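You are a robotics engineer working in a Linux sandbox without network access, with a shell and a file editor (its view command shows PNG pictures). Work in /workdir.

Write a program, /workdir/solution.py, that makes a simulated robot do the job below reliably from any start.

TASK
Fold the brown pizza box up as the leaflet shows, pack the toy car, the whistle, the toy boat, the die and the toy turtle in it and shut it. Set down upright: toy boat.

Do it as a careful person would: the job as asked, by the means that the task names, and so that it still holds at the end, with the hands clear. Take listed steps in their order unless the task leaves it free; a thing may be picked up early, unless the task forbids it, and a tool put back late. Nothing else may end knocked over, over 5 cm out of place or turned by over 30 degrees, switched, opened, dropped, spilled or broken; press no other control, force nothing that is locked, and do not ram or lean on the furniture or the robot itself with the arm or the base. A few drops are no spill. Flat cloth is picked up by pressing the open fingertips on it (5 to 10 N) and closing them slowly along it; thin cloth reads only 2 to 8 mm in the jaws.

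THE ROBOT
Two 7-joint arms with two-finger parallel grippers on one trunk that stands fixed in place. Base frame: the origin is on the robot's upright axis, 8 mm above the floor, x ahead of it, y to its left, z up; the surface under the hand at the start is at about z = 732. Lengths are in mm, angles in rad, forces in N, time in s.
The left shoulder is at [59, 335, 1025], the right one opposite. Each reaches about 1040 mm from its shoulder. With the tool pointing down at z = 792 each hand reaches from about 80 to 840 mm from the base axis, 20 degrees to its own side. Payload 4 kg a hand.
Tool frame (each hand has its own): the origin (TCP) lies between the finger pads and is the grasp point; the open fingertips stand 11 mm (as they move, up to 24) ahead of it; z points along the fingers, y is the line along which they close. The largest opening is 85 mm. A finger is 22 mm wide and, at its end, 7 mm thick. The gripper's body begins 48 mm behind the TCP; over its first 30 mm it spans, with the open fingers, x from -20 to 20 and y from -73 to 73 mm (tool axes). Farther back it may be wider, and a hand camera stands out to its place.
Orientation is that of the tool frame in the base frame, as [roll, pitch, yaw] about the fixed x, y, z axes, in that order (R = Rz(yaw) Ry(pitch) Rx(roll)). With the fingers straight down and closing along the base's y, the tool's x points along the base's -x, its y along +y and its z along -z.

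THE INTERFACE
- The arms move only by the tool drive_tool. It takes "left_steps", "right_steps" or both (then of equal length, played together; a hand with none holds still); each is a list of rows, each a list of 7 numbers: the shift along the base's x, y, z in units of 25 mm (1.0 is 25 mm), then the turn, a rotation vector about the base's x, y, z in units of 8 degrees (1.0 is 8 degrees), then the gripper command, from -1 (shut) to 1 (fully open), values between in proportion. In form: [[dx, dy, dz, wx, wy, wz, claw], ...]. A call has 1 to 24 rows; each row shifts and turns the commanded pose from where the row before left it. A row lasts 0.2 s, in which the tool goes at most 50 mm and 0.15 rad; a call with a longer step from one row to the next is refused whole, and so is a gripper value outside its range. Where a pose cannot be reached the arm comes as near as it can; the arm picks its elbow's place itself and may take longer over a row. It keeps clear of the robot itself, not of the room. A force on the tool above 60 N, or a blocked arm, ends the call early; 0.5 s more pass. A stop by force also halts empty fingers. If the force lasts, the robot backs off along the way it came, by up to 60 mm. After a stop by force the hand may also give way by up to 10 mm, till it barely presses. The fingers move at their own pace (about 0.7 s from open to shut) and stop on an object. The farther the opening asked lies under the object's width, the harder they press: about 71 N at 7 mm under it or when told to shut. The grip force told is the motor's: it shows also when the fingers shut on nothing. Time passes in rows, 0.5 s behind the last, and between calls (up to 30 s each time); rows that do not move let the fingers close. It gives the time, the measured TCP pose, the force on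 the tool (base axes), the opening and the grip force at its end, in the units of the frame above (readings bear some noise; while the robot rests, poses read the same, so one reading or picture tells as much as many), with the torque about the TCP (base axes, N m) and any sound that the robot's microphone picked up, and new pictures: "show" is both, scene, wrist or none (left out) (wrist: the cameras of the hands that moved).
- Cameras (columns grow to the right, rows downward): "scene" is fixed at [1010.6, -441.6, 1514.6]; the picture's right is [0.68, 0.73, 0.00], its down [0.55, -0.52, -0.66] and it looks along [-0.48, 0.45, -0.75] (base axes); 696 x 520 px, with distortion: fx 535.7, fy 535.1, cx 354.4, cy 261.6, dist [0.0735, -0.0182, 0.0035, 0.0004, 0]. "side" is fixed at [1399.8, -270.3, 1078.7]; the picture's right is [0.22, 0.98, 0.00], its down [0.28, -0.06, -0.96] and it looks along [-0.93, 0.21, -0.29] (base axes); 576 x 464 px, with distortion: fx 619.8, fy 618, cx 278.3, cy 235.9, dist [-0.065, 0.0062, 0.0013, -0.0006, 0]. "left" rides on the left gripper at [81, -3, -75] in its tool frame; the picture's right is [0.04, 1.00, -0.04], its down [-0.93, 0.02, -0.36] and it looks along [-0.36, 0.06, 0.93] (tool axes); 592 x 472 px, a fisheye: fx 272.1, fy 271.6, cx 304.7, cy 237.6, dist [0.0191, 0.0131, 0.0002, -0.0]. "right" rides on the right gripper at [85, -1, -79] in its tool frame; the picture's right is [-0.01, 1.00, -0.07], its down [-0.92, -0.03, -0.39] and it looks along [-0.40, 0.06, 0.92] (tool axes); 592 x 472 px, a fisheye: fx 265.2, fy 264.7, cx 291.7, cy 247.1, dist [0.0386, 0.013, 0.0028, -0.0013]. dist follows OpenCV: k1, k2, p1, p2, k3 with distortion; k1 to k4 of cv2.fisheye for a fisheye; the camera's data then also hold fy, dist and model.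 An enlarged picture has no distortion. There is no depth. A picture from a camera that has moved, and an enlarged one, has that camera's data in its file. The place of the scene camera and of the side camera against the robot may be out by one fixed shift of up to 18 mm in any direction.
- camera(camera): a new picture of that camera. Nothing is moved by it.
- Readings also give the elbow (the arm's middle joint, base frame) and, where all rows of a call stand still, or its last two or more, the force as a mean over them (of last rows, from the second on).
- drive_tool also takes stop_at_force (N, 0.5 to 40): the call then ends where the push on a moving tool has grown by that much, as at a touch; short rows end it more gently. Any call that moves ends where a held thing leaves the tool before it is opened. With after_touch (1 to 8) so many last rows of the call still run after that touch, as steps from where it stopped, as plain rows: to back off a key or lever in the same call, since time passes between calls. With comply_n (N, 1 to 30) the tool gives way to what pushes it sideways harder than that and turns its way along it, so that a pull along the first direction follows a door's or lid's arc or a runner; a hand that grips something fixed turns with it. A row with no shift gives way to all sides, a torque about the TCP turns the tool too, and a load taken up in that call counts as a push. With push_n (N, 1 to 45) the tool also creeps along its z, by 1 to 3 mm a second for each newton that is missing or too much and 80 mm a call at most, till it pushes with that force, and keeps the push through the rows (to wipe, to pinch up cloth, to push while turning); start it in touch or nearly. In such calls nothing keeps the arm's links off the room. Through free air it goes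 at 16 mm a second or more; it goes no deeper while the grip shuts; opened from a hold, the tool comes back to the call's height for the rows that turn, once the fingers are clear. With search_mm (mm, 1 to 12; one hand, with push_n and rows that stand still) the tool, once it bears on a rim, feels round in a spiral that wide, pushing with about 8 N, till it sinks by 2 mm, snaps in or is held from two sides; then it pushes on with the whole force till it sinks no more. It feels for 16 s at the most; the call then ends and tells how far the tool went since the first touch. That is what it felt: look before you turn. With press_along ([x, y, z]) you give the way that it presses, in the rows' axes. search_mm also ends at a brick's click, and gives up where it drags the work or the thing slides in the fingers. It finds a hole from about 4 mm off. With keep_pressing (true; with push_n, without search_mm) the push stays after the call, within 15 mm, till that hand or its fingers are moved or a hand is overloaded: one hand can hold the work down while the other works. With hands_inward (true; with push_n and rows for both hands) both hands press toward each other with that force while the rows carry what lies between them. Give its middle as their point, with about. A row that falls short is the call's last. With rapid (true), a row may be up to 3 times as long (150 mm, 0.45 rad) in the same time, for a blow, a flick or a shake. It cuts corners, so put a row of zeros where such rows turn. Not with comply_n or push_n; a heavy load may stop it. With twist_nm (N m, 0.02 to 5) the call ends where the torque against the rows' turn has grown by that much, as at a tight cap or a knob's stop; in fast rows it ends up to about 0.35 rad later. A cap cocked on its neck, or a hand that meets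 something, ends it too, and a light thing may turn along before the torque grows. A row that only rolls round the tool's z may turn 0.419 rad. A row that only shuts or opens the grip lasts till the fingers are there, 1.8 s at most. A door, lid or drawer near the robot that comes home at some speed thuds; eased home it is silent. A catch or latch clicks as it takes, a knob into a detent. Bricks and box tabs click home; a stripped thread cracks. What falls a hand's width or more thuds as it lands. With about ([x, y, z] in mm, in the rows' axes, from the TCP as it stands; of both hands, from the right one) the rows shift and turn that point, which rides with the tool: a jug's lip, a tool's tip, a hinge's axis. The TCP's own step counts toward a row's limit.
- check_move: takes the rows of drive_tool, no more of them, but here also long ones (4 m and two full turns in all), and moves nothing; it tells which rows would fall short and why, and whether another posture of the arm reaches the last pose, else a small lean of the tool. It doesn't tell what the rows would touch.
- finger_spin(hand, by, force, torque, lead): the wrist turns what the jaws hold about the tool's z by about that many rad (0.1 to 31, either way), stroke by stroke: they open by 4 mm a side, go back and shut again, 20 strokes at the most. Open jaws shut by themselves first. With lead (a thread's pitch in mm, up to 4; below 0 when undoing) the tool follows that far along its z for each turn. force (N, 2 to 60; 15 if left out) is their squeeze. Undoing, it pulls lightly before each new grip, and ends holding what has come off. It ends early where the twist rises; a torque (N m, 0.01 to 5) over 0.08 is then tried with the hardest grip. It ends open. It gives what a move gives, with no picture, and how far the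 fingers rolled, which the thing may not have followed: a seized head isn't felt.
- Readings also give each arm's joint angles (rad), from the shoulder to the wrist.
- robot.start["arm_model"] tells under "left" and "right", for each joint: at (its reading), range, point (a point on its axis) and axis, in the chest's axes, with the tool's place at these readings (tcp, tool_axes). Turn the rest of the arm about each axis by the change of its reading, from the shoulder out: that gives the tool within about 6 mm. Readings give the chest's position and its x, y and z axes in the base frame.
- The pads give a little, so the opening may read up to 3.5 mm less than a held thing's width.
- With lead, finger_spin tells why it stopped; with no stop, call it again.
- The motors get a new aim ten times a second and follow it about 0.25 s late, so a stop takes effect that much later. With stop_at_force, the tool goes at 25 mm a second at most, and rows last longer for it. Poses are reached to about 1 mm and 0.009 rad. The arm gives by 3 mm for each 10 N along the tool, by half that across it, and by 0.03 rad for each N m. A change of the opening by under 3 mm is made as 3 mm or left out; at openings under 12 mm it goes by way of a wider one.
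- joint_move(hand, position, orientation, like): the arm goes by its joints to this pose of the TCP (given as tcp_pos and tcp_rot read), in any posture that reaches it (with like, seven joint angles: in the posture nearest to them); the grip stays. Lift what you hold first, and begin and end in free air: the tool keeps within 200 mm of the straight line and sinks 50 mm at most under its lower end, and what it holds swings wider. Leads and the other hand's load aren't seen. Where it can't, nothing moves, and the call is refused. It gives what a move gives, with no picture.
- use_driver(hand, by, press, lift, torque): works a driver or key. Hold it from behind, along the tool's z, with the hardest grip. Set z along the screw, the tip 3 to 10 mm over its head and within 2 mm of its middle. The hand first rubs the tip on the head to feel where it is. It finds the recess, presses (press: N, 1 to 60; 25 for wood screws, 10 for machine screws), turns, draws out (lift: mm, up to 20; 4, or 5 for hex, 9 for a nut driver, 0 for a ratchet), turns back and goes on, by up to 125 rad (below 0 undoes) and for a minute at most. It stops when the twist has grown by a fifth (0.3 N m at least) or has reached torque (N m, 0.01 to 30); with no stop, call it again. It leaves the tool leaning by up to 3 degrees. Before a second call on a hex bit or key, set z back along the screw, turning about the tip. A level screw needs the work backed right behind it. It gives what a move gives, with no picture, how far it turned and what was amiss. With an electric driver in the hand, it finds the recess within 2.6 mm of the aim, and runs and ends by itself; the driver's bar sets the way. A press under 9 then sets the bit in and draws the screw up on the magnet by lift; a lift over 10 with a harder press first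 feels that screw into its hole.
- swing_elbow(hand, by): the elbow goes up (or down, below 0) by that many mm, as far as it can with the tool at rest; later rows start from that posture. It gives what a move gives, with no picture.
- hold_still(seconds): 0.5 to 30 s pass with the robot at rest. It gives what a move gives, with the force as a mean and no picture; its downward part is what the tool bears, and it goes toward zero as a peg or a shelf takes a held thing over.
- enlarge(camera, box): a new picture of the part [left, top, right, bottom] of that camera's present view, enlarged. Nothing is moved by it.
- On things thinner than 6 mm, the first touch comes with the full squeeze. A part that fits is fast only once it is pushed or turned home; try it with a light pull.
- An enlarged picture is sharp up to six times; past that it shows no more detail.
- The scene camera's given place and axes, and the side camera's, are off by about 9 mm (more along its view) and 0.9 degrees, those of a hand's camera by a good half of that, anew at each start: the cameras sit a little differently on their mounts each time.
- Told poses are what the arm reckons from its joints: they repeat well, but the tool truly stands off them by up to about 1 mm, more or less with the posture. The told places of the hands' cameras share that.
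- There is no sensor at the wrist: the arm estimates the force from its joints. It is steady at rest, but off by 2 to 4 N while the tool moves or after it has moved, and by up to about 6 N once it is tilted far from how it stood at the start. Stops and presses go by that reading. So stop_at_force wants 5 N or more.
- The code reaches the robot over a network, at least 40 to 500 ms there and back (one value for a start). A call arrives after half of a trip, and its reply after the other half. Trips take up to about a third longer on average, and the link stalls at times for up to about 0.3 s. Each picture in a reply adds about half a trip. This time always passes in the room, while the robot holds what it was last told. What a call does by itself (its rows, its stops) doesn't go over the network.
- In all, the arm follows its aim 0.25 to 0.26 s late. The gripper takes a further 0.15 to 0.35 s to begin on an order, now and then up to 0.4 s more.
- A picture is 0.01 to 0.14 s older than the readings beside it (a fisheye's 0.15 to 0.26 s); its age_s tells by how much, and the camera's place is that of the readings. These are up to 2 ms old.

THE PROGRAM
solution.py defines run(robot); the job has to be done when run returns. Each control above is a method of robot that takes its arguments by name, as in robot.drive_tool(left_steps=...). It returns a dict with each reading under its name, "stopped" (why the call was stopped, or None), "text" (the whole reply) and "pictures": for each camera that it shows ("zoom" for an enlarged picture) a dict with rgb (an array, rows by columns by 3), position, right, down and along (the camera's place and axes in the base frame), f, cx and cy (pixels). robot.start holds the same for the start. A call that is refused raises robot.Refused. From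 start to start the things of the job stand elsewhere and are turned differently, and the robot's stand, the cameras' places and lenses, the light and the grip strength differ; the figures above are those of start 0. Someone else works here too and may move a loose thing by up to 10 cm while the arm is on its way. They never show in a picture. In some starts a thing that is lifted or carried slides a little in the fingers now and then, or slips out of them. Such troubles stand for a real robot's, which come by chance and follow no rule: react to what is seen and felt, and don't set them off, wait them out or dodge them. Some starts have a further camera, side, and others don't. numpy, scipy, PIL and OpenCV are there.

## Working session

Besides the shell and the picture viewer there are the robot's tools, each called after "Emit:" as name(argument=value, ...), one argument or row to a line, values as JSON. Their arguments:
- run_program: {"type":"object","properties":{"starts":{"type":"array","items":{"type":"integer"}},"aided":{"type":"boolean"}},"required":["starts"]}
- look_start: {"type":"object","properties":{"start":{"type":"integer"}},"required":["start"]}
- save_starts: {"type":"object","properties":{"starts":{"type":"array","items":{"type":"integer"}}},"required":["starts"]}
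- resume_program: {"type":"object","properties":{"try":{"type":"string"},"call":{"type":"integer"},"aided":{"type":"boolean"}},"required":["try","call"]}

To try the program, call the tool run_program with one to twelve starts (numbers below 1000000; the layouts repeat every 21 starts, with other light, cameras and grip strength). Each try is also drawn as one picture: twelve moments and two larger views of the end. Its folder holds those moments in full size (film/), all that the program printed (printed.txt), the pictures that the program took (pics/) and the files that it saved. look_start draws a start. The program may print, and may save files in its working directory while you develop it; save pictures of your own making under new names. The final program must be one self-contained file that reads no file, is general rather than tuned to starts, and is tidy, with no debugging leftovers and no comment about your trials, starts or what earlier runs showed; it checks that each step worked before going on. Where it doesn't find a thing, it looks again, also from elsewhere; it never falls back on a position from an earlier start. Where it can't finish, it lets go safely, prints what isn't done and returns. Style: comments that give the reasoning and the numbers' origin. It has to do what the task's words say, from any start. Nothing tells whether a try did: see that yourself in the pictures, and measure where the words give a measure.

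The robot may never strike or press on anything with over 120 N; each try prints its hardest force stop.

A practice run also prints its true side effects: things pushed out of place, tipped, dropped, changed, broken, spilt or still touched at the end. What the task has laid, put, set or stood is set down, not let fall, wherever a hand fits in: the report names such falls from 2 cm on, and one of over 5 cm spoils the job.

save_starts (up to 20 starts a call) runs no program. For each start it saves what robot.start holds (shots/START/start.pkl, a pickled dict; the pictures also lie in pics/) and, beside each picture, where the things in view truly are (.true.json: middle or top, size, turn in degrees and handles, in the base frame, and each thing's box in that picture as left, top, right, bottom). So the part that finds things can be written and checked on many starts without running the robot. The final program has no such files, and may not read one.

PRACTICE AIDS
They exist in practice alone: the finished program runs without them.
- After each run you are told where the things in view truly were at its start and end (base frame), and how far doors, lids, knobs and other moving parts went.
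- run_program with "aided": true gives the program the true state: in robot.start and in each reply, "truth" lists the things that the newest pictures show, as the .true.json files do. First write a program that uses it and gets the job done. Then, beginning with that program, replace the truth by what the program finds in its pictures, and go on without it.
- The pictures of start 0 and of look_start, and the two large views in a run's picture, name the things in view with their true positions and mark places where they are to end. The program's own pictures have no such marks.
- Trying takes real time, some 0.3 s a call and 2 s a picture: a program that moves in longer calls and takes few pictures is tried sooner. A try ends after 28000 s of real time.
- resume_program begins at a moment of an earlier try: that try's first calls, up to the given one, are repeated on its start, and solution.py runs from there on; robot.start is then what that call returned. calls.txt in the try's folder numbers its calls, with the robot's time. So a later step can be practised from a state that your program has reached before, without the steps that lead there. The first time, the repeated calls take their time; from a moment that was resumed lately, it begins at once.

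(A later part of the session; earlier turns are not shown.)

Emit:
run_program(
  starts=[5250,5253,5255,5258,5264,5265,5267,5269,5270,5252,5261,5263],
)

```text
start 5250: the program ran to its end; ended at 1205 s after 685 calls; force stops 0; side effects: none; picture: runs/075_start5250/film.png
truly, at the start (base frame, mm): brown pizza box middle [591.0, -122.0, 734.0], turned -78.0 degrees; toy car middle [408.0, 23.0, 744.0], turned -171.0 degrees; brown pizza box inside top [593.0, -121.0, 735.0], turned -78.0 degrees; whistle middle [519.0, 70.0, 741.0], turned 77.0 degrees; toy boat middle [868.0, 29.0, 747.0], turned -173.0 degrees; die middle [858.0, 90.0, 744.0], turned -82.0 degrees; toy turtle middle [662.0, 74.0, 742.0], turned 25.0 degrees; box leaflet middle [669.0, 223.0, 865.0], turned -2.0 degrees; brown pizza box front wall middle [491.0, -142.0, 734.0], turned to -0.0 degrees (shut 90.0, open 0.0); brown pizza box wall top middle [468.0, -147.0, 734.0], turned to 0.0 degrees (shut 90.0, open 0.0); brown pizza box right front ear middle [510.0, -242.0, 734.0], turned to -0.0 degrees (shut 90.0, open 0.0); brown pizza box inner wall middle [445.0, -152.0, 734.0], turned to 0.0 degrees (shut 90.0, open 0.0); brown pizza box right side middle [612.0, -222.0, 734.0], turned to 0.0 degrees (shut 90.0, open 0.0); brown pizza box left front ear middle [469.0, -43.0, 734.0], turned to -0.0 degrees (shut 90.0, open 0.0); brown pizza box left side middle [571.0, -22.0, 734.0], turned to 0.0 degrees (shut 90.0, open 0.0); brown pizza box back wall middle [692.0, -101.0, 734.0], turned to -0.0 degrees (shut 90.0, open 0.0)
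truly, at the end (base frame, mm): brown pizza box middle [580.0, -135.0, 734.0], turned 90.0 degrees; toy car middle [610.0, -93.0, 747.0], turned -180.0 degrees; brown pizza box inside top [579.0, -135.0, 735.0], turned 90.0 degrees; whistle middle [537.0, -176.0, 744.0], turned 0.0 degrees; toy boat middle [535.0, -97.0, 750.0], turned -90.0 degrees; die middle [873.0, 108.0, 744.0], turned -86.0 degrees; toy turtle middle [610.0, -178.0, 745.0], turned -91.0 degrees; brown pizza box left lid wing middle [421.0, -212.0, 827.0], turned to 93.2 degrees (shut 90.0, open 0.0); brown pizza box lid flap middle [361.0, -136.0, 881.0], turned to 62.9 degrees (shut 90.0, open 0.0); brown pizza box left back ear middle [502.0, -194.0, 754.0], turned to 89.9 degrees (shut 90.0, open 0.0); brown pizza box left side middle [580.0, -217.0, 754.0], turned to 89.7 degrees (shut 90.0, open 0.0); box leaflet middle [669.0, 223.0, 865.0], turned -2.0 degrees; brown pizza box lid middle [412.0, -136.0, 814.0], turned to 0.2 degrees (shut 90.0, open 0.0); brown pizza box right lid wing middle [420.0, -62.0, 827.0], turned to 101.4 degrees (shut 90.0, open 0.0); brown pizza box back wall middle [483.0, -135.0, 748.0], turned to 42.6 degrees (shut 90.0, open 0.0); folded orange t-shirt middle [537.0, 466.0, 763.0], turned 89.0 degrees
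truly, parts that move: brown pizza box front wall turns from 90 (shut) to 0 (open) degrees: -0 at the start, -0 to 90.8 on the way, 89.3 at the end; brown pizza box wall top turns from 90 (shut) to 0 (open) degrees: 0 at the start, 0 to 94.5 on the way, 85.8 at the end; brown pizza box right front ear turns from 90 (shut) to 0 (open) degrees: -0 at the start, -24.6 to 150.8 on the way, 89.5 at the end; brown pizza box inner wall turns from 90 (shut) to 0 (open) degrees: 0 at the start, 0 to 109 on the way, 93.2 at the end; brown pizza box right side turns from 90 (shut) to 0 (open) degrees: 0 at the start, 0 to 144.7 on the way, 89.7 at the end; brown pizza box left front ear turns from 90 (shut) to 0 (open) degrees: -0 at the start, -20 to 150.7 on the way, 89.5 at the end; brown pizza box left side turns from 90 (shut) to 0 (open) degrees: 0 at the start, 0 to 143 on the way, 89.7 at the end; brown pizza box back wall turns from 90 (shut) to 0 (open) degrees: -0 at the start, -1.4 to 42.8 on the way, 42.6 at the end
Stopped, as the right hand has no clear way. Not done: getting every toy into the box; shutting the lid

start 5253: the program ran to its end; ended at 867 s after 541 calls; force stops 0; side effects: none; picture: runs/075_start5253/film.png
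truly, at the start (base frame, mm): brown pizza box middle [528.0, -80.0, 750.0], turned -105.0 degrees; toy car middle [490.0, 95.0, 760.0], turned -154.0 degrees; brown pizza box inside top [530.0, -80.0, 752.0], turned -105.0 degrees; whistle middle [646.0, 83.0, 758.0], turned 57.0 degrees; toy boat middle [911.0, -16.0, 764.0], turned 14.0 degrees; die middle [598.0, 99.0, 760.0], turned 92.0 degrees; toy turtle middle [738.0, 46.0, 758.0], turned 178.0 degrees; brown pizza box right side middle [502.0, -179.0, 750.0], turned to 0.0 degrees (shut 90.0, open 0.0); brown pizza box right back ear middle [601.0, -204.0, 750.0], turned to 0.0 degrees (shut 90.0, open 0.0); brown pizza box right front ear middle [402.0, -152.0, 750.0], turned to -0.0 degrees (shut 90.0, open 0.0); brown pizza box left front ear middle [453.0, 45.0, 750.0], turned to -0.0 degrees (shut 90.0, open 0.0); brown pizza box back wall middle [627.0, -106.0, 750.0], turned to -0.0 degrees (shut 90.0, open 0.0); brown pizza box front wall middle [429.0, -54.0, 750.0], turned to -0.0 degrees (shut 90.0, open 0.0); brown pizza box wall top middle [406.0, -48.0, 750.0], turned to 0.0 degrees (shut 90.0, open 0.0); brown pizza box right lid wing middle [700.0, -221.0, 750.0], turned to 0.0 degrees (shut 90.0, open 0.0); box leaflet middle [691.0, 227.0, 881.0], turned -6.0 degrees
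truly, at the end (base frame, mm): brown pizza box middle [591.0, -88.0, 750.0], turned 91.0 degrees; toy car middle [546.0, -46.0, 763.0], turned -179.0 degrees; brown pizza box inside top [589.0, -88.0, 752.0], turned 91.0 degrees; whistle middle [621.0, -52.0, 761.0], turned 14.0 degrees; toy boat middle [545.0, -127.0, 767.0], turned -90.0 degrees; die middle [576.0, -92.0, 763.0], turned 0.0 degrees; toy turtle middle [624.0, -121.0, 761.0], turned -174.0 degrees; brown pizza box left back ear middle [513.0, -147.0, 771.0], turned to 89.3 degrees (shut 90.0, open 0.0); brown pizza box left side middle [592.0, -170.0, 771.0], turned to 89.7 degrees (shut 90.0, open 0.0); brown pizza box left lid wing middle [587.0, -164.0, 774.0], turned to 94.8 degrees (shut 90.0, open 0.0); box leaflet middle [691.0, 227.0, 881.0], turned -6.0 degrees; folded orange t-shirt middle [563.0, 477.0, 780.0], turned 86.0 degrees; brown pizza box back wall middle [508.0, -89.0, 771.0], turned to 87.0 degrees (shut 90.0, open 0.0); folded orange t-shirt middle [553.0, 474.0, 759.0], turned 83.0 degrees; brown pizza box lid middle [584.0, -88.0, 789.0], turned to 94.5 degrees (shut 90.0, open 0.0); brown pizza box left front ear middle [670.0, -143.0, 771.0], turned to 89.5 degrees (shut 90.0, open 0.0)
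truly, parts that move: brown pizza box right side turns from 90 (shut) to 0 (open) degrees: 0 at the start, 0 to 150.5 on the way, 89.9 at the end; brown pizza box right back ear turns from 90 (shut) to 0 (open) degrees: 0 at the start, -44.8 to 157.2 on the way, 89.5 at the end; brown pizza box right front ear turns from 90 (shut) to 0 (open) degrees: -0 at the start, -44.8 to 153.1 on the way, 89.5 at the end; brown pizza box left front ear turns from 90 (shut) to 0 (open) degrees: -0 at the start, -15.9 to 151.9 on the way, 89.5 at the end; brown pizza box back wall turns from 90 (shut) to 0 (open) degrees: -0 at the start, -1.3 to 90 on the way, 87 at the end; brown pizza box front wall turns from 90 (shut) to 0 (open) degrees: -0 at the start, -0 to 90.7 on the way, 89.3 at the end; brown pizza box wall top turns from 90 (shut) to 0 (open) degrees: 0 at the start, 0 to 94.5 on the way, 86.8 at the end; brown pizza box right lid wing turns from 90 (shut) to 0 (open) degrees: 0 at the start, 0 to 156.6 on the way, 90.2 at the end

start 5255: the program ran to its end; ended at 1150 s after 592 calls; force stops 0; side effects: none; picture: runs/075_start5255/film.png
truly, at the start (base frame, mm): brown pizza box middle [468.0, -203.0, 732.0], turned -84.0 degrees; toy car middle [454.0, -9.0, 741.0], turned 2.0 degrees; brown pizza box inside top [469.0, -203.0, 734.0], turned -84.0 degrees; whistle middle [342.0, -9.0, 740.0], turned -40.0 degrees; toy boat middle [597.0, -15.0, 745.0], turned 54.0 degrees; die middle [840.0, -137.0, 743.0], turned 82.0 degrees; toy turtle middle [740.0, -20.0, 740.0], turned 75.0 degrees; box leaflet middle [628.0, 134.0, 864.0], turned -1.0 degrees; brown pizza box right side middle [478.0, -304.0, 732.0], turned to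 0.0 degrees (shut 90.0, open 0.0); brown pizza box right back ear middle [579.0, -294.0, 732.0], turned to 0.0 degrees (shut 90.0, open 0.0); brown pizza box right front ear middle [375.0, -315.0, 732.0], turned to -0.0 degrees (shut 90.0, open 0.0); brown pizza box back wall middle [569.0, -192.0, 732.0], turned to -0.0 degrees (shut 90.0, open 0.0); folded orange t-shirt middle [494.0, 376.0, 762.0], turned 90.0 degrees; brown pizza box right lid wing middle [678.0, -274.0, 732.0], turned to 0.0 degrees (shut 90.0, open 0.0); brown pizza box left back ear middle [558.0, -91.0, 732.0], turned to 0.0 degrees (shut 90.0, open 0.0); folded orange t-shirt middle [483.0, 372.0, 741.0], turned 87.0 degrees
truly, at the end (base frame, mm): brown pizza box middle [571.0, -216.0, 732.0], turned 90.0 degrees; toy car middle [530.0, -178.0, 744.0], turned 2.0 degrees; brown pizza box inside top [569.0, -216.0, 734.0], turned 90.0 degrees; whistle middle [597.0, -176.0, 743.0], turned -179.0 degrees; toy boat middle [529.0, -258.0, 748.0], turned 0.0 degrees; die middle [565.0, -211.0, 746.0], turned 1.0 degrees; toy turtle middle [601.0, -254.0, 743.0], turned 179.0 degrees; box leaflet middle [628.0, 134.0, 864.0], turned -1.0 degrees; brown pizza box left back ear middle [493.0, -274.0, 753.0], turned to 89.3 degrees (shut 90.0, open 0.0); brown pizza box left side middle [571.0, -297.0, 753.0], turned to 89.9 degrees (shut 90.0, open 0.0); brown pizza box left lid wing middle [566.0, -292.0, 755.0], turned to 93.0 degrees (shut 90.0, open 0.0); folded orange t-shirt middle [494.0, 376.0, 762.0], turned 90.0 degrees; folded orange t-shirt middle [483.0, 372.0, 741.0], turned 87.0 degrees; brown pizza box back wall middle [488.0, -216.0, 753.0], turned to 87.1 degrees (shut 90.0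, open 0.0); brown pizza box lid middle [564.0, -216.0, 771.0], turned to 94.9 degrees (shut 90.0, open 0.0); brown pizza box left front ear middle [650.0, -271.0, 753.0], turned to 89.5 degrees (shut 90.0, open 0.0)
truly, parts that move: brown pizza box right side turns from 90 (shut) to 0 (open) degrees: 0 at the start, 0 to 144.2 on the way, 89.7 at the end; brown pizza box right back ear turns from 90 (shut) to 0 (open) degrees: 0 at the start, -23.1 to 159.5 on the way, 89.3 at the end; brown pizza box right front ear turns from 90 (shut) to 0 (open) degrees: -0 at the start, -23.2 to 151.6 on the way, 89.5 at the end; brown pizza box back wall turns from 90 (shut) to 0 (open) degrees: -0 at the start, -1.7 to 90.6 on the way, 87.1 at the end; brown pizza box right lid wing turns from 90 (shut) to 0 (open) degrees: 0 at the start, 0 to 162.7 on the way, 95.8 at the end; brown pizza box left back ear turns from 90 (shut) to 0 (open) degrees: 0 at the start, -13 to 156.1 on the way, 89.3 at the end; brown pizza box front wall turns from 90 (shut) to 0 (open) degrees: -0 at the start, -0 to 90.8 on the way, 89.3 at the end; brown pizza box wall top turns from 90 (shut) to 0 (open) degrees: 0 at the start, 0 to 97.6 on the way, 87.5 at the end

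start 5258: the program ran to its end; ended at 1025 s after 593 calls; force stops 0; side effects: none; picture: runs/075_start5258/film.png
truly, at the start (base frame, mm): brown pizza box middle [544.0, -66.0, 742.0], turned 106.0 degrees; toy car middle [341.0, 80.0, 752.0], turned -85.0 degrees; brown pizza box inside top [543.0, -67.0, 744.0], turned 106.0 degrees; whistle middle [834.0, -15.0, 750.0], turned 14.0 degrees; toy boat middle [738.0, 102.0, 754.0], turned -169.0 degrees; die middle [765.0, -60.0, 752.0], turned 90.0 degrees; toy turtle middle [505.0, 74.0, 751.0], turned -162.0 degrees; box leaflet middle [646.0, 259.0, 873.0], turned 5.0 degrees; brown pizza box right side middle [516.0, 32.0, 742.0], turned to 0.0 degrees (shut 90.0, open 0.0); brown pizza box right front ear middle [615.0, 61.0, 742.0], turned to -0.0 degrees (shut 90.0, open 0.0); brown pizza box left back ear middle [476.0, -193.0, 742.0], turned to 0.0 degrees (shut 90.0, open 0.0); brown pizza box left side middle [573.0, -164.0, 742.0], turned to 0.0 degrees (shut 90.0, open 0.0); brown pizza box right back ear middle [418.0, 3.0, 742.0], turned to 0.0 degrees (shut 90.0, open 0.0); brown pizza box back wall middle [446.0, -95.0, 742.0], turned to -0.0 degrees (shut 90.0, open 0.0); brown pizza box left lid wing middle [377.0, -212.0, 742.0], turned to 0.0 degrees (shut 90.0, open 0.0); brown pizza box lid middle [353.0, -123.0, 742.0], turned to -0.0 degrees (shut 90.0, open 0.0)
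truly, at the end (base frame, mm): brown pizza box middle [593.0, -113.0, 742.0], turned 90.0 degrees; toy car middle [552.0, -151.0, 755.0], turned 1.0 degrees; brown pizza box inside top [591.0, -113.0, 744.0], turned 90.0 degrees; whistle middle [621.0, -80.0, 753.0], turned -1.0 degrees; toy boat middle [625.0, -149.0, 757.0], turned 179.0 degrees; die middle [588.0, -116.0, 755.0], turned 0.0 degrees; toy turtle middle [547.0, -73.0, 754.0], turned -177.0 degrees; box leaflet middle [646.0, 259.0, 873.0], turned 5.0 degrees; brown pizza box left back ear middle [515.0, -172.0, 763.0], turned to 89.4 degrees (shut 90.0, open 0.0); brown pizza box left lid wing middle [589.0, -189.0, 767.0], turned to 92.1 degrees (shut 90.0, open 0.0); brown pizza box left side middle [593.0, -194.0, 763.0], turned to 89.2 degrees (shut 90.0, open 0.0); folded orange t-shirt middle [459.0, 472.0, 772.0], turned 97.0 degrees; folded orange t-shirt middle [450.0, 467.0, 751.0], turned 94.0 degrees; brown pizza box back wall middle [510.0, -113.0, 763.0], turned to 87.0 degrees (shut 90.0, open 0.0); brown pizza box lid middle [586.0, -113.0, 782.0], turned to 93.7 degrees (shut 90.0, open 0.0); brown pizza box left front ear middle [671.0, -168.0, 763.0], turned to 89.5 degrees (shut 90.0, open 0.0)
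truly, parts that move: brown pizza box right side turns from 90 (shut) to 0 (open) degrees: 0 at the start, 0 to 141.4 on the way, 89.9 at the end; brown pizza box right front ear turns from 90 (shut) to 0 (open) degrees: -0 at the start, -14.8 to 150.8 on the way, 89.5 at the end; brown pizza box left back ear turns from 90 (shut) to 0 (open) degrees: 0 at the start, -27.9 to 159.4 on the way, 89.4 at the end; brown pizza box left side turns from 90 (shut) to 0 (open) degrees: 0 at the start, 0 to 146.2 on the way, 89.2 at the end; brown pizza box right back ear turns from 90 (shut) to 0 (open) degrees: 0 at the start, -14.8 to 158.3 on the way, 89.3 at the end; brown pizza box back wall turns from 90 (shut) to 0 (open) degrees: -0 at the start, -1.7 to 90.6 on the way, 87 at the end; brown pizza box left lid wing turns from 90 (shut) to 0 (open) degrees: 0 at the start, 0 to 158.5 on the way, 92.1 at the end; brown pizza box lid turns from 90 (shut) to 0 (open) degrees: -0 at the start, -0.8 to 93.7 on the way, 93.7 at the end

start 5264: the program ran to its end; ended at 930 s after 575 calls; force stops 0; side effects: none; picture: runs/075_start5264/film.png
truly, at the start (base frame, mm): brown pizza box middle [635.0, -112.0, 732.0], turned -135.0 degrees; toy car middle [436.0, 84.0, 741.0], turned -156.0 degrees; brown pizza box inside top [637.0, -113.0, 733.0], turned -135.0 degrees; whistle middle [434.0, -15.0, 740.0], turned 35.0 degrees; toy boat middle [642.0, 99.0, 745.0], turned -47.0 degrees; die middle [712.0, 69.0, 742.0], turned 39.0 degrees; toy turtle middle [547.0, 86.0, 741.0], turned -79.0 degrees; box leaflet middle [685.0, 232.0, 863.0], turned -6.0 degrees; brown pizza box right side middle [563.0, -184.0, 732.0], turned to 0.0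 degrees (shut 90.0, open 0.0); brown pizza box right front ear middle [490.0, -110.0, 732.0], turned to -0.0 degrees (shut 90.0, open 0.0); brown pizza box inner wall middle [530.0, -5.0, 732.0], turned to 0.0 degrees (shut 90.0, open 0.0); brown pizza box right back ear middle [635.0, -256.0, 732.0], turned to 0.0 degrees (shut 90.0, open 0.0); brown pizza box left front ear middle [635.0, 34.0, 732.0], turned to -0.0 degrees (shut 90.0, open 0.0); brown pizza box wall top middle [546.0, -22.0, 732.0], turned to -0.0 degrees (shut 90.0, open 0.0); brown pizza box front wall middle [563.0, -39.0, 732.0], turned to -0.0 degrees (shut 90.0, open 0.0); brown pizza box back wall middle [707.0, -184.0, 732.0], turned to -0.0 degrees (shut 90.0, open 0.0)
truly, at the end (base frame, mm): brown pizza box middle [580.0, -130.0, 732.0], turned 90.0 degrees; toy car middle [537.0, -91.0, 744.0], turned 179.0 degrees; brown pizza box inside top [578.0, -130.0, 733.0], turned 90.0 degrees; whistle middle [618.0, -91.0, 743.0], turned 73.0 degrees; toy boat middle [534.0, -171.0, 748.0], turned 1.0 degrees; die middle [570.0, -123.0, 745.0], turned -89.0 degrees; toy turtle middle [610.0, -172.0, 744.0], turned -89.0 degrees; brown pizza box left back ear middle [501.0, -188.0, 752.0], turned to 89.3 degrees (shut 90.0, open 0.0); brown pizza box left side middle [580.0, -211.0, 752.0], turned to 89.5 degrees (shut 90.0, open 0.0); brown pizza box left lid wing middle [575.0, -207.0, 754.0], turned to 89.7 degrees (shut 90.0, open 0.0); box leaflet middle [685.0, 232.0, 863.0], turned -6.0 degrees; brown pizza box back wall middle [497.0, -129.0, 752.0], turned to 87.1 degrees (shut 90.0, open 0.0); brown pizza box lid middle [573.0, -130.0, 770.0], turned to 94.9 degrees (shut 90.0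, open 0.0); brown pizza box left front ear middle [658.0, -186.0, 752.0], turned to 89.5 degrees (shut 90.0, open 0.0); folded orange t-shirt middle [553.0, 480.0, 761.0], turned 86.0 degrees; folded orange t-shirt middle [542.0, 477.0, 740.0], turned 83.0 degrees
truly, parts that move: brown pizza box right side turns from 90 (shut) to 0 (open) degrees: 0 at the start, 0 to 146.4 on the way, 89.6 at the end; brown pizza box right front ear turns from 90 (shut) to 0 (open) degrees: -0 at the start, -27.9 to 151.7 on the way, 89.5 at the end; brown pizza box inner wall turns from 90 (shut) to 0 (open) degrees: 0 at the start, 0 to 109.5 on the way, 91.3 at the end; brown pizza box right back ear turns from 90 (shut) to 0 (open) degrees: 0 at the start, -27.9 to 155.2 on the way, 89.3 at the end; brown pizza box left front ear turns from 90 (shut) to 0 (open) degrees: -0 at the start, -18.1 to 151 on the way, 89.5 at the end; brown pizza box wall top turns from 90 (shut) to 0 (open) degrees: -0 at the start, -0 to 97.9 on the way, 87.7 at the end; brown pizza box front wall turns from 90 (shut) to 0 (open) degrees: -0 at the start, -0 to 90.8 on the way, 89.3 at the end; brown pizza box back wall turns from 90 (shut) to 0 (open) degrees: -0 at the start, -1.3 to 89.6 on the way, 87.1 at the end

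start 5265: the program ran to its end; ended at 961 s after 540 calls; force stops 0; side effects: none; picture: runs/075_start5265/film.png
truly, at the start (base frame, mm): brown pizza box middle [493.0, -131.0, 734.0], turned -94.0 degrees; toy car middle [826.0, 65.0, 744.0], turned 2.0 degrees; brown pizza box inside top [495.0, -132.0, 735.0], turned -94.0 degrees; whistle middle [664.0, 77.0, 741.0], turned -170.0 degrees; toy boat middle [327.0, 68.0, 747.0], turned 131.0 degrees; die middle [749.0, -5.0, 744.0], turned 121.0 degrees; toy turtle middle [869.0, -64.0, 743.0], turned 143.0 degrees; box leaflet middle [678.0, 214.0, 865.0], turned -4.0 degrees; brown pizza box right side middle [486.0, -233.0, 734.0], turned to 0.0 degrees (shut 90.0, open 0.0); brown pizza box right front ear middle [382.0, -226.0, 734.0], turned to -0.0 degrees (shut 90.0, open 0.0); brown pizza box right back ear middle [587.0, -240.0, 734.0], turned to 0.0 degrees (shut 90.0, open 0.0); brown pizza box front wall middle [391.0, -124.0, 734.0], turned to -0.0 degrees (shut 90.0, open 0.0); brown pizza box back wall middle [595.0, -139.0, 734.0], turned to -0.0 degrees (shut 90.0, open 0.0); brown pizza box wall top middle [367.0, -123.0, 734.0], turned to 0.0 degrees (shut 90.0, open 0.0); brown pizza box inner wall middle [344.0, -121.0, 734.0], turned to 0.0 degrees (shut 90.0, open 0.0); folded orange t-shirt middle [493.0, 458.0, 763.0], turned 89.0 degrees
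truly, at the end (base frame, mm): brown pizza box middle [579.0, -138.0, 734.0], turned 90.0 degrees; toy car middle [621.0, -101.0, 747.0], turned -91.0 degrees; brown pizza box inside top [577.0, -138.0, 735.0], turned 90.0 degrees; whistle middle [537.0, -94.0, 744.0], turned 178.0 degrees; toy boat middle [537.0, -179.0, 750.0], turned 179.0 degrees; die middle [571.0, -132.0, 747.0], turned -180.0 degrees; toy turtle middle [612.0, -178.0, 746.0], turned 70.0 degrees; brown pizza box left back ear middle [501.0, -196.0, 754.0], turned to 89.3 degrees (shut 90.0, open 0.0); brown pizza box left lid wing middle [574.0, -215.0, 756.0], turned to 87.9 degrees (shut 90.0, open 0.0); brown pizza box left side middle [579.0, -219.0, 754.0], turned to 89.8 degrees (shut 90.0, open 0.0); box leaflet middle [678.0, 214.0, 865.0], turned -4.0 degrees; folded orange t-shirt middle [493.0, 458.0, 763.0], turned 89.0 degrees; folded orange t-shirt middle [482.0, 454.0, 742.0], turned 87.0 degrees; brown pizza box back wall middle [496.0, -138.0, 754.0], turned to 87.0 degrees (shut 90.0, open 0.0); brown pizza box lid middle [572.0, -138.0, 772.0], turned to 95.1 degrees (shut 90.0, open 0.0); brown pizza box left front ear middle [657.0, -193.0, 754.0], turned to 89.5 degrees (shut 90.0, open 0.0)
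truly, parts that move: brown pizza box right side turns from 90 (shut) to 0 (open) degrees: 0 at the start, 0 to 152.6 on the way, 90.1 at the end; brown pizza box right front ear turns from 90 (shut) to 0 (open) degrees: -0 at the start, -52.6 to 150.9 on the way, 89.5 at the end; brown pizza box right back ear turns from 90 (shut) to 0 (open) degrees: 0 at the start, -52.6 to 157.4 on the way, 89.3 at the end; brown pizza box front wall turns from 90 (shut) to 0 (open) degrees: -0 at the start, -0 to 90.8 on the way, 89.3 at the end; brown pizza box back wall turns from 90 (shut) to 0 (open) degrees: -0 at the start, -1.4 to 88.5 on the way, 87 at the end; brown pizza box wall top turns from 90 (shut) to 0 (open) degrees: 0 at the start, 0 to 94.7 on the way, 86.3 at the end; brown pizza box inner wall turns from 90 (shut) to 0 (open) degrees: 0 at the start, 0 to 108.4 on the way, 92.7 at the end; brown pizza box right lid wing turns from 90 (shut) to 0 (open) degrees: 0 at the start, 0 to 150.1 on the way, 88 at the end

start 5267: the program ran to its end; ended at 1071 s after 545 calls; force stops 0; side effects: none; picture: runs/075_start5267/film.png
truly, at the start (base frame, mm): brown pizza box middle [543.0, -174.0, 733.0], turned -97.0 degrees; toy car middle [883.0, 11.0, 742.0], turned -35.0 degrees; brown pizza box inside top [545.0, -174.0, 734.0], turned -97.0 degrees; whistle middle [445.0, 34.0, 740.0], turned 130.0 degrees; toy boat middle [801.0, 19.0, 746.0], turned -142.0 degrees; die middle [924.0, -46.0, 743.0], turned -117.0 degrees; toy turtle middle [330.0, 36.0, 742.0], turned 79.0 degrees; brown pizza box right front ear middle [427.0, -262.0, 733.0], turned to -0.0 degrees (shut 90.0, open 0.0); brown pizza box right side middle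 [530.0, -275.0, 733.0], turned to 0.0 degrees (shut 90.0, open 0.0); brown pizza box front wall middle [442.0, -161.0, 733.0], turned to -0.0 degrees (shut 90.0, open 0.0); brown pizza box wall top middle [418.0, -158.0, 733.0], turned to 0.0 degrees (shut 90.0, open 0.0); brown pizza box inner wall middle [395.0, -155.0, 733.0], turned to 0.0 degrees (shut 90.0, open 0.0); brown pizza box right back ear middle [631.0, -288.0, 733.0], turned to 0.0 degrees (shut 90.0, open 0.0); brown pizza box back wall middle [644.0, -187.0, 733.0], turned to -0.0 degrees (shut 90.0, open 0.0); brown pizza box left front ear middle [453.0, -60.0, 733.0], turned to -0.0 degrees (shut 90.0, open 0.0); brown pizza box left side middle [556.0, -72.0, 733.0], turned to 0.0 degrees (shut 90.0, open 0.0)
truly, at the end (base frame, mm): brown pizza box middle [575.0, -184.0, 733.0], turned 91.0 degrees; toy car middle [530.0, -228.0, 745.0], turned -90.0 degrees; brown pizza box inside top [573.0, -184.0, 734.0], turned 91.0 degrees; whistle middle [608.0, -224.0, 743.0], turned -178.0 degrees; toy boat middle [534.0, -142.0, 749.0], turned -179.0 degrees; die middle [571.0, -182.0, 746.0], turned 1.0 degrees; toy turtle middle [611.0, -142.0, 745.0], turned 0.0 degrees; brown pizza box left back ear middle [498.0, -244.0, 753.0], turned to 89.3 degrees (shut 90.0, open 0.0); brown pizza box left lid wing middle [571.0, -262.0, 756.0], turned to 88.1 degrees (shut 90.0, open 0.0); brown pizza box left side middle [576.0, -266.0, 753.0], turned to 89.7 degrees (shut 90.0, open 0.0); folded orange t-shirt middle [480.0, 425.0, 762.0], turned 93.0 degrees; brown pizza box back wall middle [492.0, -186.0, 753.0], turned to 87.0 degrees (shut 90.0, open 0.0); box leaflet middle [723.0, 194.0,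 864.0], turned 1.0 degrees; folded orange t-shirt middle [470.0, 421.0, 741.0], turned 91.0 degrees; brown pizza box lid middle [568.0, -184.0, 771.0], turned to 94.7 degrees (shut 90.0, open 0.0); brown pizza box left front ear middle [654.0, -238.0, 753.0], turned to 89.5 degrees (shut 90.0, open 0.0)
truly, parts that move: brown pizza box right front ear turns from 90 (shut) to 0 (open) degrees: -0 at the start, -18.1 to 156.2 on the way, 89.5 at the end; brown pizza box right side turns from 90 (shut) to 0 (open) degrees: 0 at the start, 0 to 142.4 on the way, 89.7 at the end; brown pizza box front wall turns from 90 (shut) to 0 (open) degrees: -0 at the start, -0 to 90.8 on the way, 89.3 at the end; brown pizza box wall top turns from 90 (shut) to 0 (open) degrees: 0 at the start, 0 to 94.1 on the way, 85 at the end; brown pizza box inner wall turns from 90 (shut) to 0 (open) degrees: 0 at the start, 0 to 108.6 on the way, 94 at the end; brown pizza box right back ear turns from 90 (shut) to 0 (open) degrees: 0 at the start, -18 to 158.2 on the way, 89.3 at the end; brown pizza box back wall turns from 90 (shut) to 0 (open) degrees: -0 at the start, -1.4 to 90.5 on the way, 87 at the end; brown pizza box left front ear turns from 90 (shut) to 0 (open) degrees: -0 at the start, -18.6 to 149.3 on the way, 89.5 at the end

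start 5269: the program ran to its end; ended at 1001 s after 592 calls; force stops 0; side effects: none; picture: runs/075_start5269/film.png
truly, at the start (base frame, mm): brown pizza box middle [574.0, -157.0, 737.0], turned -107.0 degrees; toy car middle [316.0, -126.0, 747.0], turned -36.0 degrees; brown pizza box inside top [576.0, -157.0, 738.0], turned -107.0 degrees; whistle middle [500.0, 39.0, 744.0], turned -100.0 degrees; toy boat middle [820.0, 5.0, 750.0], turned 75.0 degrees; die middle [717.0, 36.0, 747.0], turned -127.0 degrees; toy turtle middle [625.0, 6.0, 745.0], turned 122.0 degrees; box leaflet middle [579.0, 181.0, 868.0], turned -4.0 degrees; brown pizza box right side middle [544.0, -255.0, 737.0], turned to 0.0 degrees (shut 90.0, open 0.0); brown pizza box right back ear middle [641.0, -284.0, 737.0], turned to 0.0 degrees (shut 90.0, open 0.0); brown pizza box right front ear middle [445.0, -224.0, 737.0], turned to -0.0 degrees (shut 90.0, open 0.0); brown pizza box back wall middle [672.0, -187.0, 737.0], turned to -0.0 degrees (shut 90.0, open 0.0); brown pizza box front wall middle [476.0, -127.0, 737.0], turned to -0.0 degrees (shut 90.0, open 0.0); brown pizza box wall top middle [453.0, -120.0, 737.0], turned to 0.0 degrees (shut 90.0, open 0.0); brown pizza box inner wall middle [431.0, -113.0, 737.0], turned to 0.0 degrees (shut 90.0, open 0.0); brown pizza box right lid wing middle [740.0, -305.0, 737.0], turned to 0.0 degrees (shut 90.0, open 0.0)
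truly, at the end (base frame, mm): brown pizza box middle [578.0, -170.0, 737.0], turned 91.0 degrees; toy car middle [531.0, -131.0, 750.0], turned 2.0 degrees; brown pizza box inside top [576.0, -170.0, 738.0], turned 91.0 degrees; whistle middle [537.0, -208.0, 747.0], turned -180.0 degrees; toy boat middle [609.0, -137.0, 753.0], turned 2.0 degrees; die middle [562.0, -169.0, 750.0], turned -89.0 degrees; toy turtle middle [608.0, -210.0, 748.0], turned 90.0 degrees; box leaflet middle [579.0, 181.0, 868.0], turned -4.0 degrees; brown pizza box left back ear middle [500.0, -229.0, 757.0], turned to 89.3 degrees (shut 90.0, open 0.0); brown pizza box left side middle [579.0, -251.0, 757.0], turned to 90.0 degrees (shut 90.0, open 0.0); brown pizza box left lid wing middle [574.0, -244.0, 759.0], turned to 99.0 degrees (shut 90.0, open 0.0); folded orange t-shirt middle [463.0, 424.0, 766.0], turned 89.0 degrees; folded orange t-shirt middle [452.0, 420.0, 745.0], turned 87.0 degrees; brown pizza box back wall middle [495.0, -171.0, 757.0], turned to 87.1 degrees (shut 90.0, open 0.0); brown pizza box lid middle [571.0, -170.0, 775.0], turned to 95.2 degrees (shut 90.0, open 0.0); brown pizza box left front ear middle [657.0, -224.0, 757.0], turned to 89.5 degrees (shut 90.0, open 0.0)
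truly, parts that move: brown pizza box right side turns from 90 (shut) to 0 (open) degrees: 0 at the start, 0 to 146 on the way, 89.6 at the end; brown pizza box right back ear turns from 90 (shut) to 0 (open) degrees: 0 at the start, -28 to 158.2 on the way, 89.3 at the end; brown pizza box right front ear turns from 90 (shut) to 0 (open) degrees: -0 at the start, -28 to 154.2 on the way, 89.5 at the end; brown pizza box back wall turns from 90 (shut) to 0 (open) degrees: -0 at the start, -1.4 to 90.2 on the way, 87.1 at the end; brown pizza box front wall turns from 90 (shut) to 0 (open) degrees: -0 at the start, -0 to 90.8 on the way, 89.3 at the end; brown pizza box wall top turns from 90 (shut) to 0 (open) degrees: 0 at the start, 0 to 94.4 on the way, 82.3 at the end; brown pizza box inner wall turns from 90 (shut) to 0 (open) degrees: 0 at the start, 0 to 109 on the way, 96.6 at the end; brown pizza box right lid wing turns from 90 (shut) to 0 (open) degrees: 0 at the start, 0 to 158.7 on the way, 93.2 at the end

start 5270: the program ran to its end; ended at 930 s after 565 calls; force stops 0; side effects: none; picture: runs/075_start5270/film.png
truly, at the start (base frame, mm): brown pizza box middle [644.0, -97.0, 733.0], turned 112.0 degrees; toy car middle [439.0, 25.0, 742.0], turned 47.0 degrees; brown pizza box inside top [642.0, -98.0, 734.0], turned 112.0 degrees; whistle middle [336.0, -20.0, 740.0], turned -28.0 degrees; toy boat middle [567.0, 58.0, 744.0], turned -3.0 degrees; die middle [711.0, 92.0, 744.0], turned 120.0 degrees; toy turtle middle [874.0, 83.0, 741.0], turned 54.0 degrees; box leaflet middle [588.0, 221.0, 864.0], turned 4.0 degrees; brown pizza box lid middle [459.0, -172.0, 733.0], turned to 0.0 degrees (shut 90.0, open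 0.0); brown pizza box lid flap middle [373.0, -206.0, 733.0], turned to 0.0 degrees (shut 90.0, open 0.0); brown pizza box right lid wing middle [422.0, -87.0, 733.0], turned to 0.0 degrees (shut 90.0, open 0.0); brown pizza box left lid wing middle [491.0, -258.0, 733.0], turned to 0.0 degrees (shut 90.0, open 0.0); brown pizza box back wall middle [549.0, -135.0, 733.0], turned to -0.0 degrees (shut 90.0, open 0.0); folded orange t-shirt middle [419.0, 443.0, 762.0], turned 96.0 degrees; brown pizza box right back ear middle [512.0, -41.0, 733.0], turned to 0.0 degrees (shut 90.0, open 0.0); brown pizza box left back ear middle [588.0, -229.0, 733.0], turned to 0.0 degrees (shut 90.0, open 0.0)
truly, at the end (base frame, mm): brown pizza box middle [585.0, -137.0, 733.0], turned 90.0 degrees; toy car middle [540.0, -98.0, 745.0], turned 0.0 degrees; brown pizza box inside top [584.0, -137.0, 734.0], turned 90.0 degrees; whistle middle [615.0, -101.0, 743.0], turned 0.0 degrees; toy boat middle [541.0, -178.0, 747.0], turned 1.0 degrees; die middle [579.0, -131.0, 747.0], turned 89.0 degrees; toy turtle middle [626.0, -154.0, 744.0], turned 93.0 degrees; box leaflet middle [588.0, 221.0, 864.0], turned 4.0 degrees; brown pizza box left back ear middle [506.0, -195.0, 753.0], turned to 89.3 degrees (shut 90.0, open 0.0); brown pizza box left lid wing middle [580.0, -214.0, 756.0], turned to 88.1 degrees (shut 90.0, open 0.0); brown pizza box left side middle [585.0, -219.0, 753.0], turned to 89.4 degrees (shut 90.0, open 0.0); folded orange t-shirt middle [419.0, 443.0, 762.0], turned 96.0 degrees; folded orange t-shirt middle [410.0, 438.0, 741.0], turned 93.0 degrees; brown pizza box back wall middle [503.0, -136.0, 753.0], turned to 87.0 degrees (shut 90.0, open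 0.0); brown pizza box lid middle [578.0, -137.0, 771.0], turned to 94.6 degrees (shut 90.0, open 0.0); brown pizza box left front ear middle [663.0, -194.0, 753.0], turned to 89.5 degrees (shut 90.0, open 0.0)
truly, parts that move: brown pizza box lid turns from 90 (shut) to 0 (open) degrees: 0 at the start, -0.8 to 94.6 on the way, 94.6 at the end; brown pizza box lid flap turns from 90 (shut) to 0 (open) degrees: 0 at the start, -1.2 to 124.5 on the way, 84.9 at the end; brown pizza box right lid wing turns from 90 (shut) to 0 (open) degrees: 0 at the start, 0 to 155.1 on the way, 90.8 at the end; brown pizza box left lid wing turns from 90 (shut) to 0 (open) degrees: 0 at the start, 0 to 150.6 on the way, 88.1 at the end; brown pizza box back wall turns from 90 (shut) to 0 (open) degrees: -0 at the start, -1.7 to 90.6 on the way, 87 at the end; brown pizza box right back ear turns from 90 (shut) to 0 (open) degrees: 0 at the start, -3.6 to 157.7 on the way, 89.3 at the end; brown pizza box left back ear turns from 90 (shut) to 0 (open) degrees: 0 at the start, -13 to 156.4 on the way, 89.3 at the end; brown pizza box left side turns from 90 (shut) to 0 (open) degrees: 0 at the start, 0 to 140.5 on the way, 89.4 at the end

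start 5252: the program ran to its end; ended at 1051 s after 601 calls; force stops 0; side effects: none; picture: runs/075_start5252/film.png
truly, at the start (base frame, mm): brown pizza box middle [552.0, -69.0, 739.0], turned 99.0 degrees; toy car middle [439.0, 135.0, 748.0], turned -165.0 degrees; brown pizza box inside top [550.0, -70.0, 740.0], turned 99.0 degrees; whistle middle [284.0, 96.0, 747.0], turned 132.0 degrees; toy boat middle [618.0, 138.0, 752.0], turned 17.0 degrees; die middle [347.0, 74.0, 750.0], turned -146.0 degrees; toy turtle middle [690.0, 159.0, 747.0], turned -110.0 degrees; box leaflet middle [551.0, 313.0, 870.0], turned 7.0 degrees; brown pizza box back wall middle [451.0, -85.0, 739.0], turned to -0.0 degrees (shut 90.0, open 0.0); brown pizza box left back ear middle [468.0, -186.0, 739.0], turned to 0.0 degrees (shut 90.0, open 0.0); brown pizza box lid middle [355.0, -101.0, 739.0], turned to 0.0 degrees (shut 90.0, open 0.0); brown pizza box left lid wing middle [367.0, -193.0, 739.0], turned to 0.0 degrees (shut 90.0, open 0.0); brown pizza box right back ear middle [436.0, 15.0, 739.0], turned to 0.0 degrees (shut 90.0, open 0.0); brown pizza box left side middle [568.0, -170.0, 739.0], turned to -0.0 degrees (shut 90.0, open 0.0); brown pizza box right side middle [536.0, 31.0, 739.0], turned to 0.0 degrees (shut 90.0, open 0.0); brown pizza box right lid wing middle [338.0, -10.0, 739.0], turned to 0.0 degrees (shut 90.0, open 0.0)
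truly, at the end (base frame, mm): brown pizza box middle [590.0, -82.0, 739.0], turned 92.0 degrees; toy car middle [544.0, -46.0, 751.0], turned -178.0 degrees; brown pizza box inside top [589.0, -82.0, 740.0], turned 92.0 degrees; whistle middle [617.0, -42.0, 750.0], turned -178.0 degrees; toy boat middle [547.0, -124.0, 755.0], turned -178.0 degrees; die middle [581.0, -79.0, 753.0], turned -89.0 degrees; toy turtle middle [623.0, -112.0, 750.0], turned 180.0 degrees; box leaflet middle [551.0, 313.0, 870.0], turned 7.0 degrees; brown pizza box left back ear middle [513.0, -143.0, 759.0], turned to 89.3 degrees (shut 90.0, open 0.0); brown pizza box left lid wing middle [587.0, -160.0, 761.0], turned to 87.9 degrees (shut 90.0, open 0.0); brown pizza box left side middle [592.0, -164.0, 759.0], turned to 89.5 degrees (shut 90.0, open 0.0); folded orange t-shirt middle [380.0, 539.0, 768.0], turned 96.0 degrees; brown pizza box back wall middle [508.0, -84.0, 759.0], turned to 87.0 degrees (shut 90.0, open 0.0); folded orange t-shirt middle [371.0, 534.0, 747.0], turned 94.0 degrees; brown pizza box lid middle [583.0, -82.0, 777.0], turned to 95.0 degrees (shut 90.0, open 0.0); brown pizza box left front ear middle [670.0, -136.0, 759.0], turned to 89.5 degrees (shut 90.0, open 0.0)
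truly, parts that move: brown pizza box back wall turns from 90 (shut) to 0 (open) degrees: -0 at the start, -1.6 to 87.7 on the way, 87 at the end; brown pizza box left back ear turns from 90 (shut) to 0 (open) degrees: 0 at the start, -27 to 159.2 on the way, 89.3 at the end; brown pizza box lid turns from 90 (shut) to 0 (open) degrees: 0 at the start, -0.7 to 95 on the way, 95 at the end; brown pizza box left lid wing turns from 90 (shut) to 0 (open) degrees: 0 at the start, 0 to 156.5 on the way, 87.9 at the end; brown pizza box right back ear turns from 90 (shut) to 0 (open) degrees: 0 at the start, -22.2 to 156.4 on the way, 89.3 at the end; brown pizza box left side turns from 90 (shut) to 0 (open) degrees: -0 at the start, -0 to 145.6 on the way, 89.5 at the end; brown pizza box right side turns from 90 (shut) to 0 (open) degrees: 0 at the start, 0 to 143.8 on the way, 89.7 at the end; brown pizza box right lid wing turns from 90 (shut) to 0 (open) degrees: 0 at the start, -0.1 to 166 on the way, 90.1 at the end

start 5261: the program ran to its end; ended at 888 s after 535 calls; force stops 0; side effects: none; picture: runs/075_start5261/film.png
truly, at the start (base frame, mm): brown pizza box middle [601.0, -168.0, 740.0], turned 94.0 degrees; toy car middle [314.0, -14.0, 749.0], turned 123.0 degrees; brown pizza box inside top [600.0, -168.0, 741.0], turned 94.0 degrees; whistle middle [515.0, 1.0, 747.0], turned 0.0 degrees; toy boat middle [792.0, -68.0, 752.0], turned -107.0 degrees; die middle [827.0, -126.0, 750.0], turned -22.0 degrees; toy turtle middle [367.0, 9.0, 747.0], turned 174.0 degrees; box leaflet middle [622.0, 125.0, 871.0], turned -7.0 degrees; brown pizza box left back ear middle [507.0, -276.0, 740.0], turned to 0.0 degrees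 (shut 90.0, open 0.0); brown pizza box left lid wing middle [406.0, -273.0, 740.0], turned to 0.0 degrees (shut 90.0, open 0.0); brown pizza box back wall middle [499.0, -175.0, 740.0], turned to -0.0 degrees (shut 90.0, open 0.0); brown pizza box lid middle [403.0, -181.0, 740.0], turned to 0.0 degrees (shut 90.0, open 0.0); brown pizza box left side middle [608.0, -270.0, 740.0], turned to 0.0 degrees (shut 90.0, open 0.0); brown pizza box lid flap middle [310.0, -187.0, 740.0], turned to 0.0 degrees (shut 90.0, open 0.0); folded orange t-shirt middle [512.0, 380.0, 769.0], turned 84.0 degrees; brown pizza box right lid wing middle [394.0, -89.0, 740.0], turned to 0.0 degrees (shut 90.0, open 0.0)
truly, at the end (base frame, mm): brown pizza box middle [572.0, -207.0, 740.0], turned 89.0 degrees; toy car middle [527.0, -165.0, 752.0], turned 179.0 degrees; brown pizza box inside top [570.0, -207.0, 741.0], turned 89.0 degrees; whistle middle [598.0, -162.0, 750.0], turned -1.0 degrees; toy boat middle [529.0, -247.0, 755.0], turned 180.0 degrees; die middle [565.0, -203.0, 753.0], turned -90.0 degrees; toy turtle middle [607.0, -245.0, 750.0], turned -178.0 degrees; box leaflet middle [622.0, 125.0, 871.0], turned -7.0 degrees; brown pizza box left back ear middle [493.0, -265.0, 760.0], turned to 89.3 degrees (shut 90.0, open 0.0); brown pizza box left lid wing middle [567.0, -284.0, 763.0], turned to 88.1 degrees (shut 90.0, open 0.0); brown pizza box left side middle [571.0, -289.0, 760.0], turned to 89.4 degrees (shut 90.0, open 0.0); folded orange t-shirt middle [512.0, 380.0, 769.0], turned 84.0 degrees; folded orange t-shirt middle [502.0, 377.0, 748.0], turned 82.0 degrees; brown pizza box back wall middle [489.0, -206.0, 760.0], turned to 87.1 degrees (shut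 90.0, open 0.0); brown pizza box lid middle [565.0, -207.0, 778.0], turned to 94.7 degrees (shut 90.0, open 0.0); brown pizza box left front ear middle [650.0, -264.0, 760.0], turned to 89.5 degrees (shut 90.0, open 0.0)
truly, parts that move: brown pizza box left back ear turns from 90 (shut) to 0 (open) degrees: 0 at the start, -20 to 157.4 on the way, 89.3 at the end; brown pizza box left lid wing turns from 90 (shut) to 0 (open) degrees: 0 at the start, 0 to 156.5 on the way, 88.1 at the end; brown pizza box back wall turns from 90 (shut) to 0 (open) degrees: -0 at the start, -1.6 to 90.5 on the way, 87.1 at the end; brown pizza box lid turns from 90 (shut) to 0 (open) degrees: 0 at the start, -0.4 to 94.7 on the way, 94.7 at the end; brown pizza box left side turns from 90 (shut) to 0 (open) degrees: 0 at the start, 0 to 143.1 on the way, 89.4 at the end; brown pizza box lid flap turns from 90 (shut) to 0 (open) degrees: 0 at the start, -1.2 to 124.4 on the way, 84.8 at the end; brown pizza box right lid wing turns from 90 (shut) to 0 (open) degrees: 0 at the start, -0.3 to 159.9 on the way, 94.3 at the end; brown pizza box front wall turns from 90 (shut) to 0 (open) degrees: -0 at the start, -0 to 90.6 on the way, 89.3 at the end

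start 5263: the program ran to its end; ended at 1007 s after 524 calls; force stops 0; side effects: none; picture: runs/075_start5263/film.png
truly, at the start (base frame, mm): brown pizza box middle [568.0, -135.0, 740.0], turned -62.0 degrees; toy car middle [459.0, 4.0, 750.0], turned -21.0 degrees; brown pizza box inside top [569.0, -134.0, 742.0], turned -62.0 degrees; whistle middle [337.0, -33.0, 748.0], turned -134.0 degrees; toy boat middle [854.0, 75.0, 753.0], turned 43.0 degrees; die middle [668.0, 110.0, 752.0], turned -169.0 degrees; toy turtle middle [886.0, 31.0, 748.0], turned -19.0 degrees; brown pizza box right front ear middle [524.0, -274.0, 740.0], turned to -0.0 degrees (shut 90.0, open 0.0); brown pizza box wall top middle [456.0, -194.0, 740.0], turned to 0.0 degrees (shut 90.0, open 0.0); brown pizza box front wall middle [478.0, -183.0, 740.0], turned to -0.0 degrees (shut 90.0, open 0.0); brown pizza box inner wall middle [436.0, -205.0, 740.0], turned to 0.0 degrees (shut 90.0, open 0.0); box leaflet middle [592.0, 229.0, 871.0], turned 7.0 degrees; brown pizza box right side middle [616.0, -225.0, 740.0], turned to 0.0 degrees (shut 90.0, open 0.0); brown pizza box left front ear middle [428.0, -94.0, 740.0], turned to -0.0 degrees (shut 90.0, open 0.0); brown pizza box left side middle [519.0, -45.0, 740.0], turned to 0.0 degrees (shut 90.0, open 0.0); brown pizza box right back ear middle [705.0, -176.0, 740.0], turned to 0.0 degrees (shut 90.0, open 0.0)
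truly, at the end (base frame, mm): brown pizza box middle [584.0, -146.0, 740.0], turned 91.0 degrees; toy car middle [541.0, -107.0, 753.0], turned 0.0 degrees; brown pizza box inside top [583.0, -146.0, 742.0], turned 91.0 degrees; whistle middle [614.0, -114.0, 751.0], turned 0.0 degrees; toy boat middle [551.0, -194.0, 756.0], turned 1.0 degrees; die middle [569.0, -144.0, 755.0], turned 0.0 degrees; toy turtle middle [616.0, -175.0, 751.0], turned 2.0 degrees; box leaflet middle [592.0, 229.0, 871.0], turned 7.0 degrees; brown pizza box left back ear middle [507.0, -205.0, 761.0], turned to 89.3 degrees (shut 90.0, open 0.0); brown pizza box left lid wing middle [581.0, -223.0, 763.0], turned to 90.8 degrees (shut 90.0, open 0.0); brown pizza box left side middle [585.0, -228.0, 761.0], turned to 89.6 degrees (shut 90.0, open 0.0); folded orange t-shirt middle [425.0, 450.0, 770.0], turned 98.0 degrees; folded orange t-shirt middle [416.0, 444.0, 749.0], turned 95.0 degrees; brown pizza box back wall middle [502.0, -147.0, 761.0], turned to 87.0 degrees (shut 90.0, open 0.0); brown pizza box lid middle [577.0, -146.0, 779.0], turned to 94.7 degrees (shut 90.0, open 0.0); brown pizza box left front ear middle [664.0, -201.0, 761.0], turned to 89.5 degrees (shut 90.0, open 0.0)
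truly, parts that move: brown pizza box right front ear turns from 90 (shut) to 0 (open) degrees: -0 at the start, -24.2 to 149.7 on the way, 89.5 at the end; brown pizza box wall top turns from 90 (shut) to 0 (open) degrees: 0 at the start, 0 to 94.2 on the way, 84.8 at the end; brown pizza box front wall turns from 90 (shut) to 0 (open) degrees: -0 at the start, -0 to 90.8 on the way, 89.3 at the end; brown pizza box inner wall turns from 90 (shut) to 0 (open) degrees: 0 at the start, 0 to 108.4 on the way, 94.1 at the end; brown pizza box right side turns from 90 (shut) to 0 (open) degrees: 0 at the start, 0 to 144.6 on the way, 89.7 at the end; brown pizza box left front ear turns from 90 (shut) to 0 (open) degrees: -0 at the start, -12.1 to 152.5 on the way, 89.5 at the end; brown pizza box left side turns from 90 (shut) to 0 (open) degrees: 0 at the start, 0 to 140.1 on the way, 89.6 at the end; brown pizza box right back ear turns from 90 (shut) to 0 (open) degrees: 0 at the start, -24.2 to 156.6 on the way, 89.3 at the end
```

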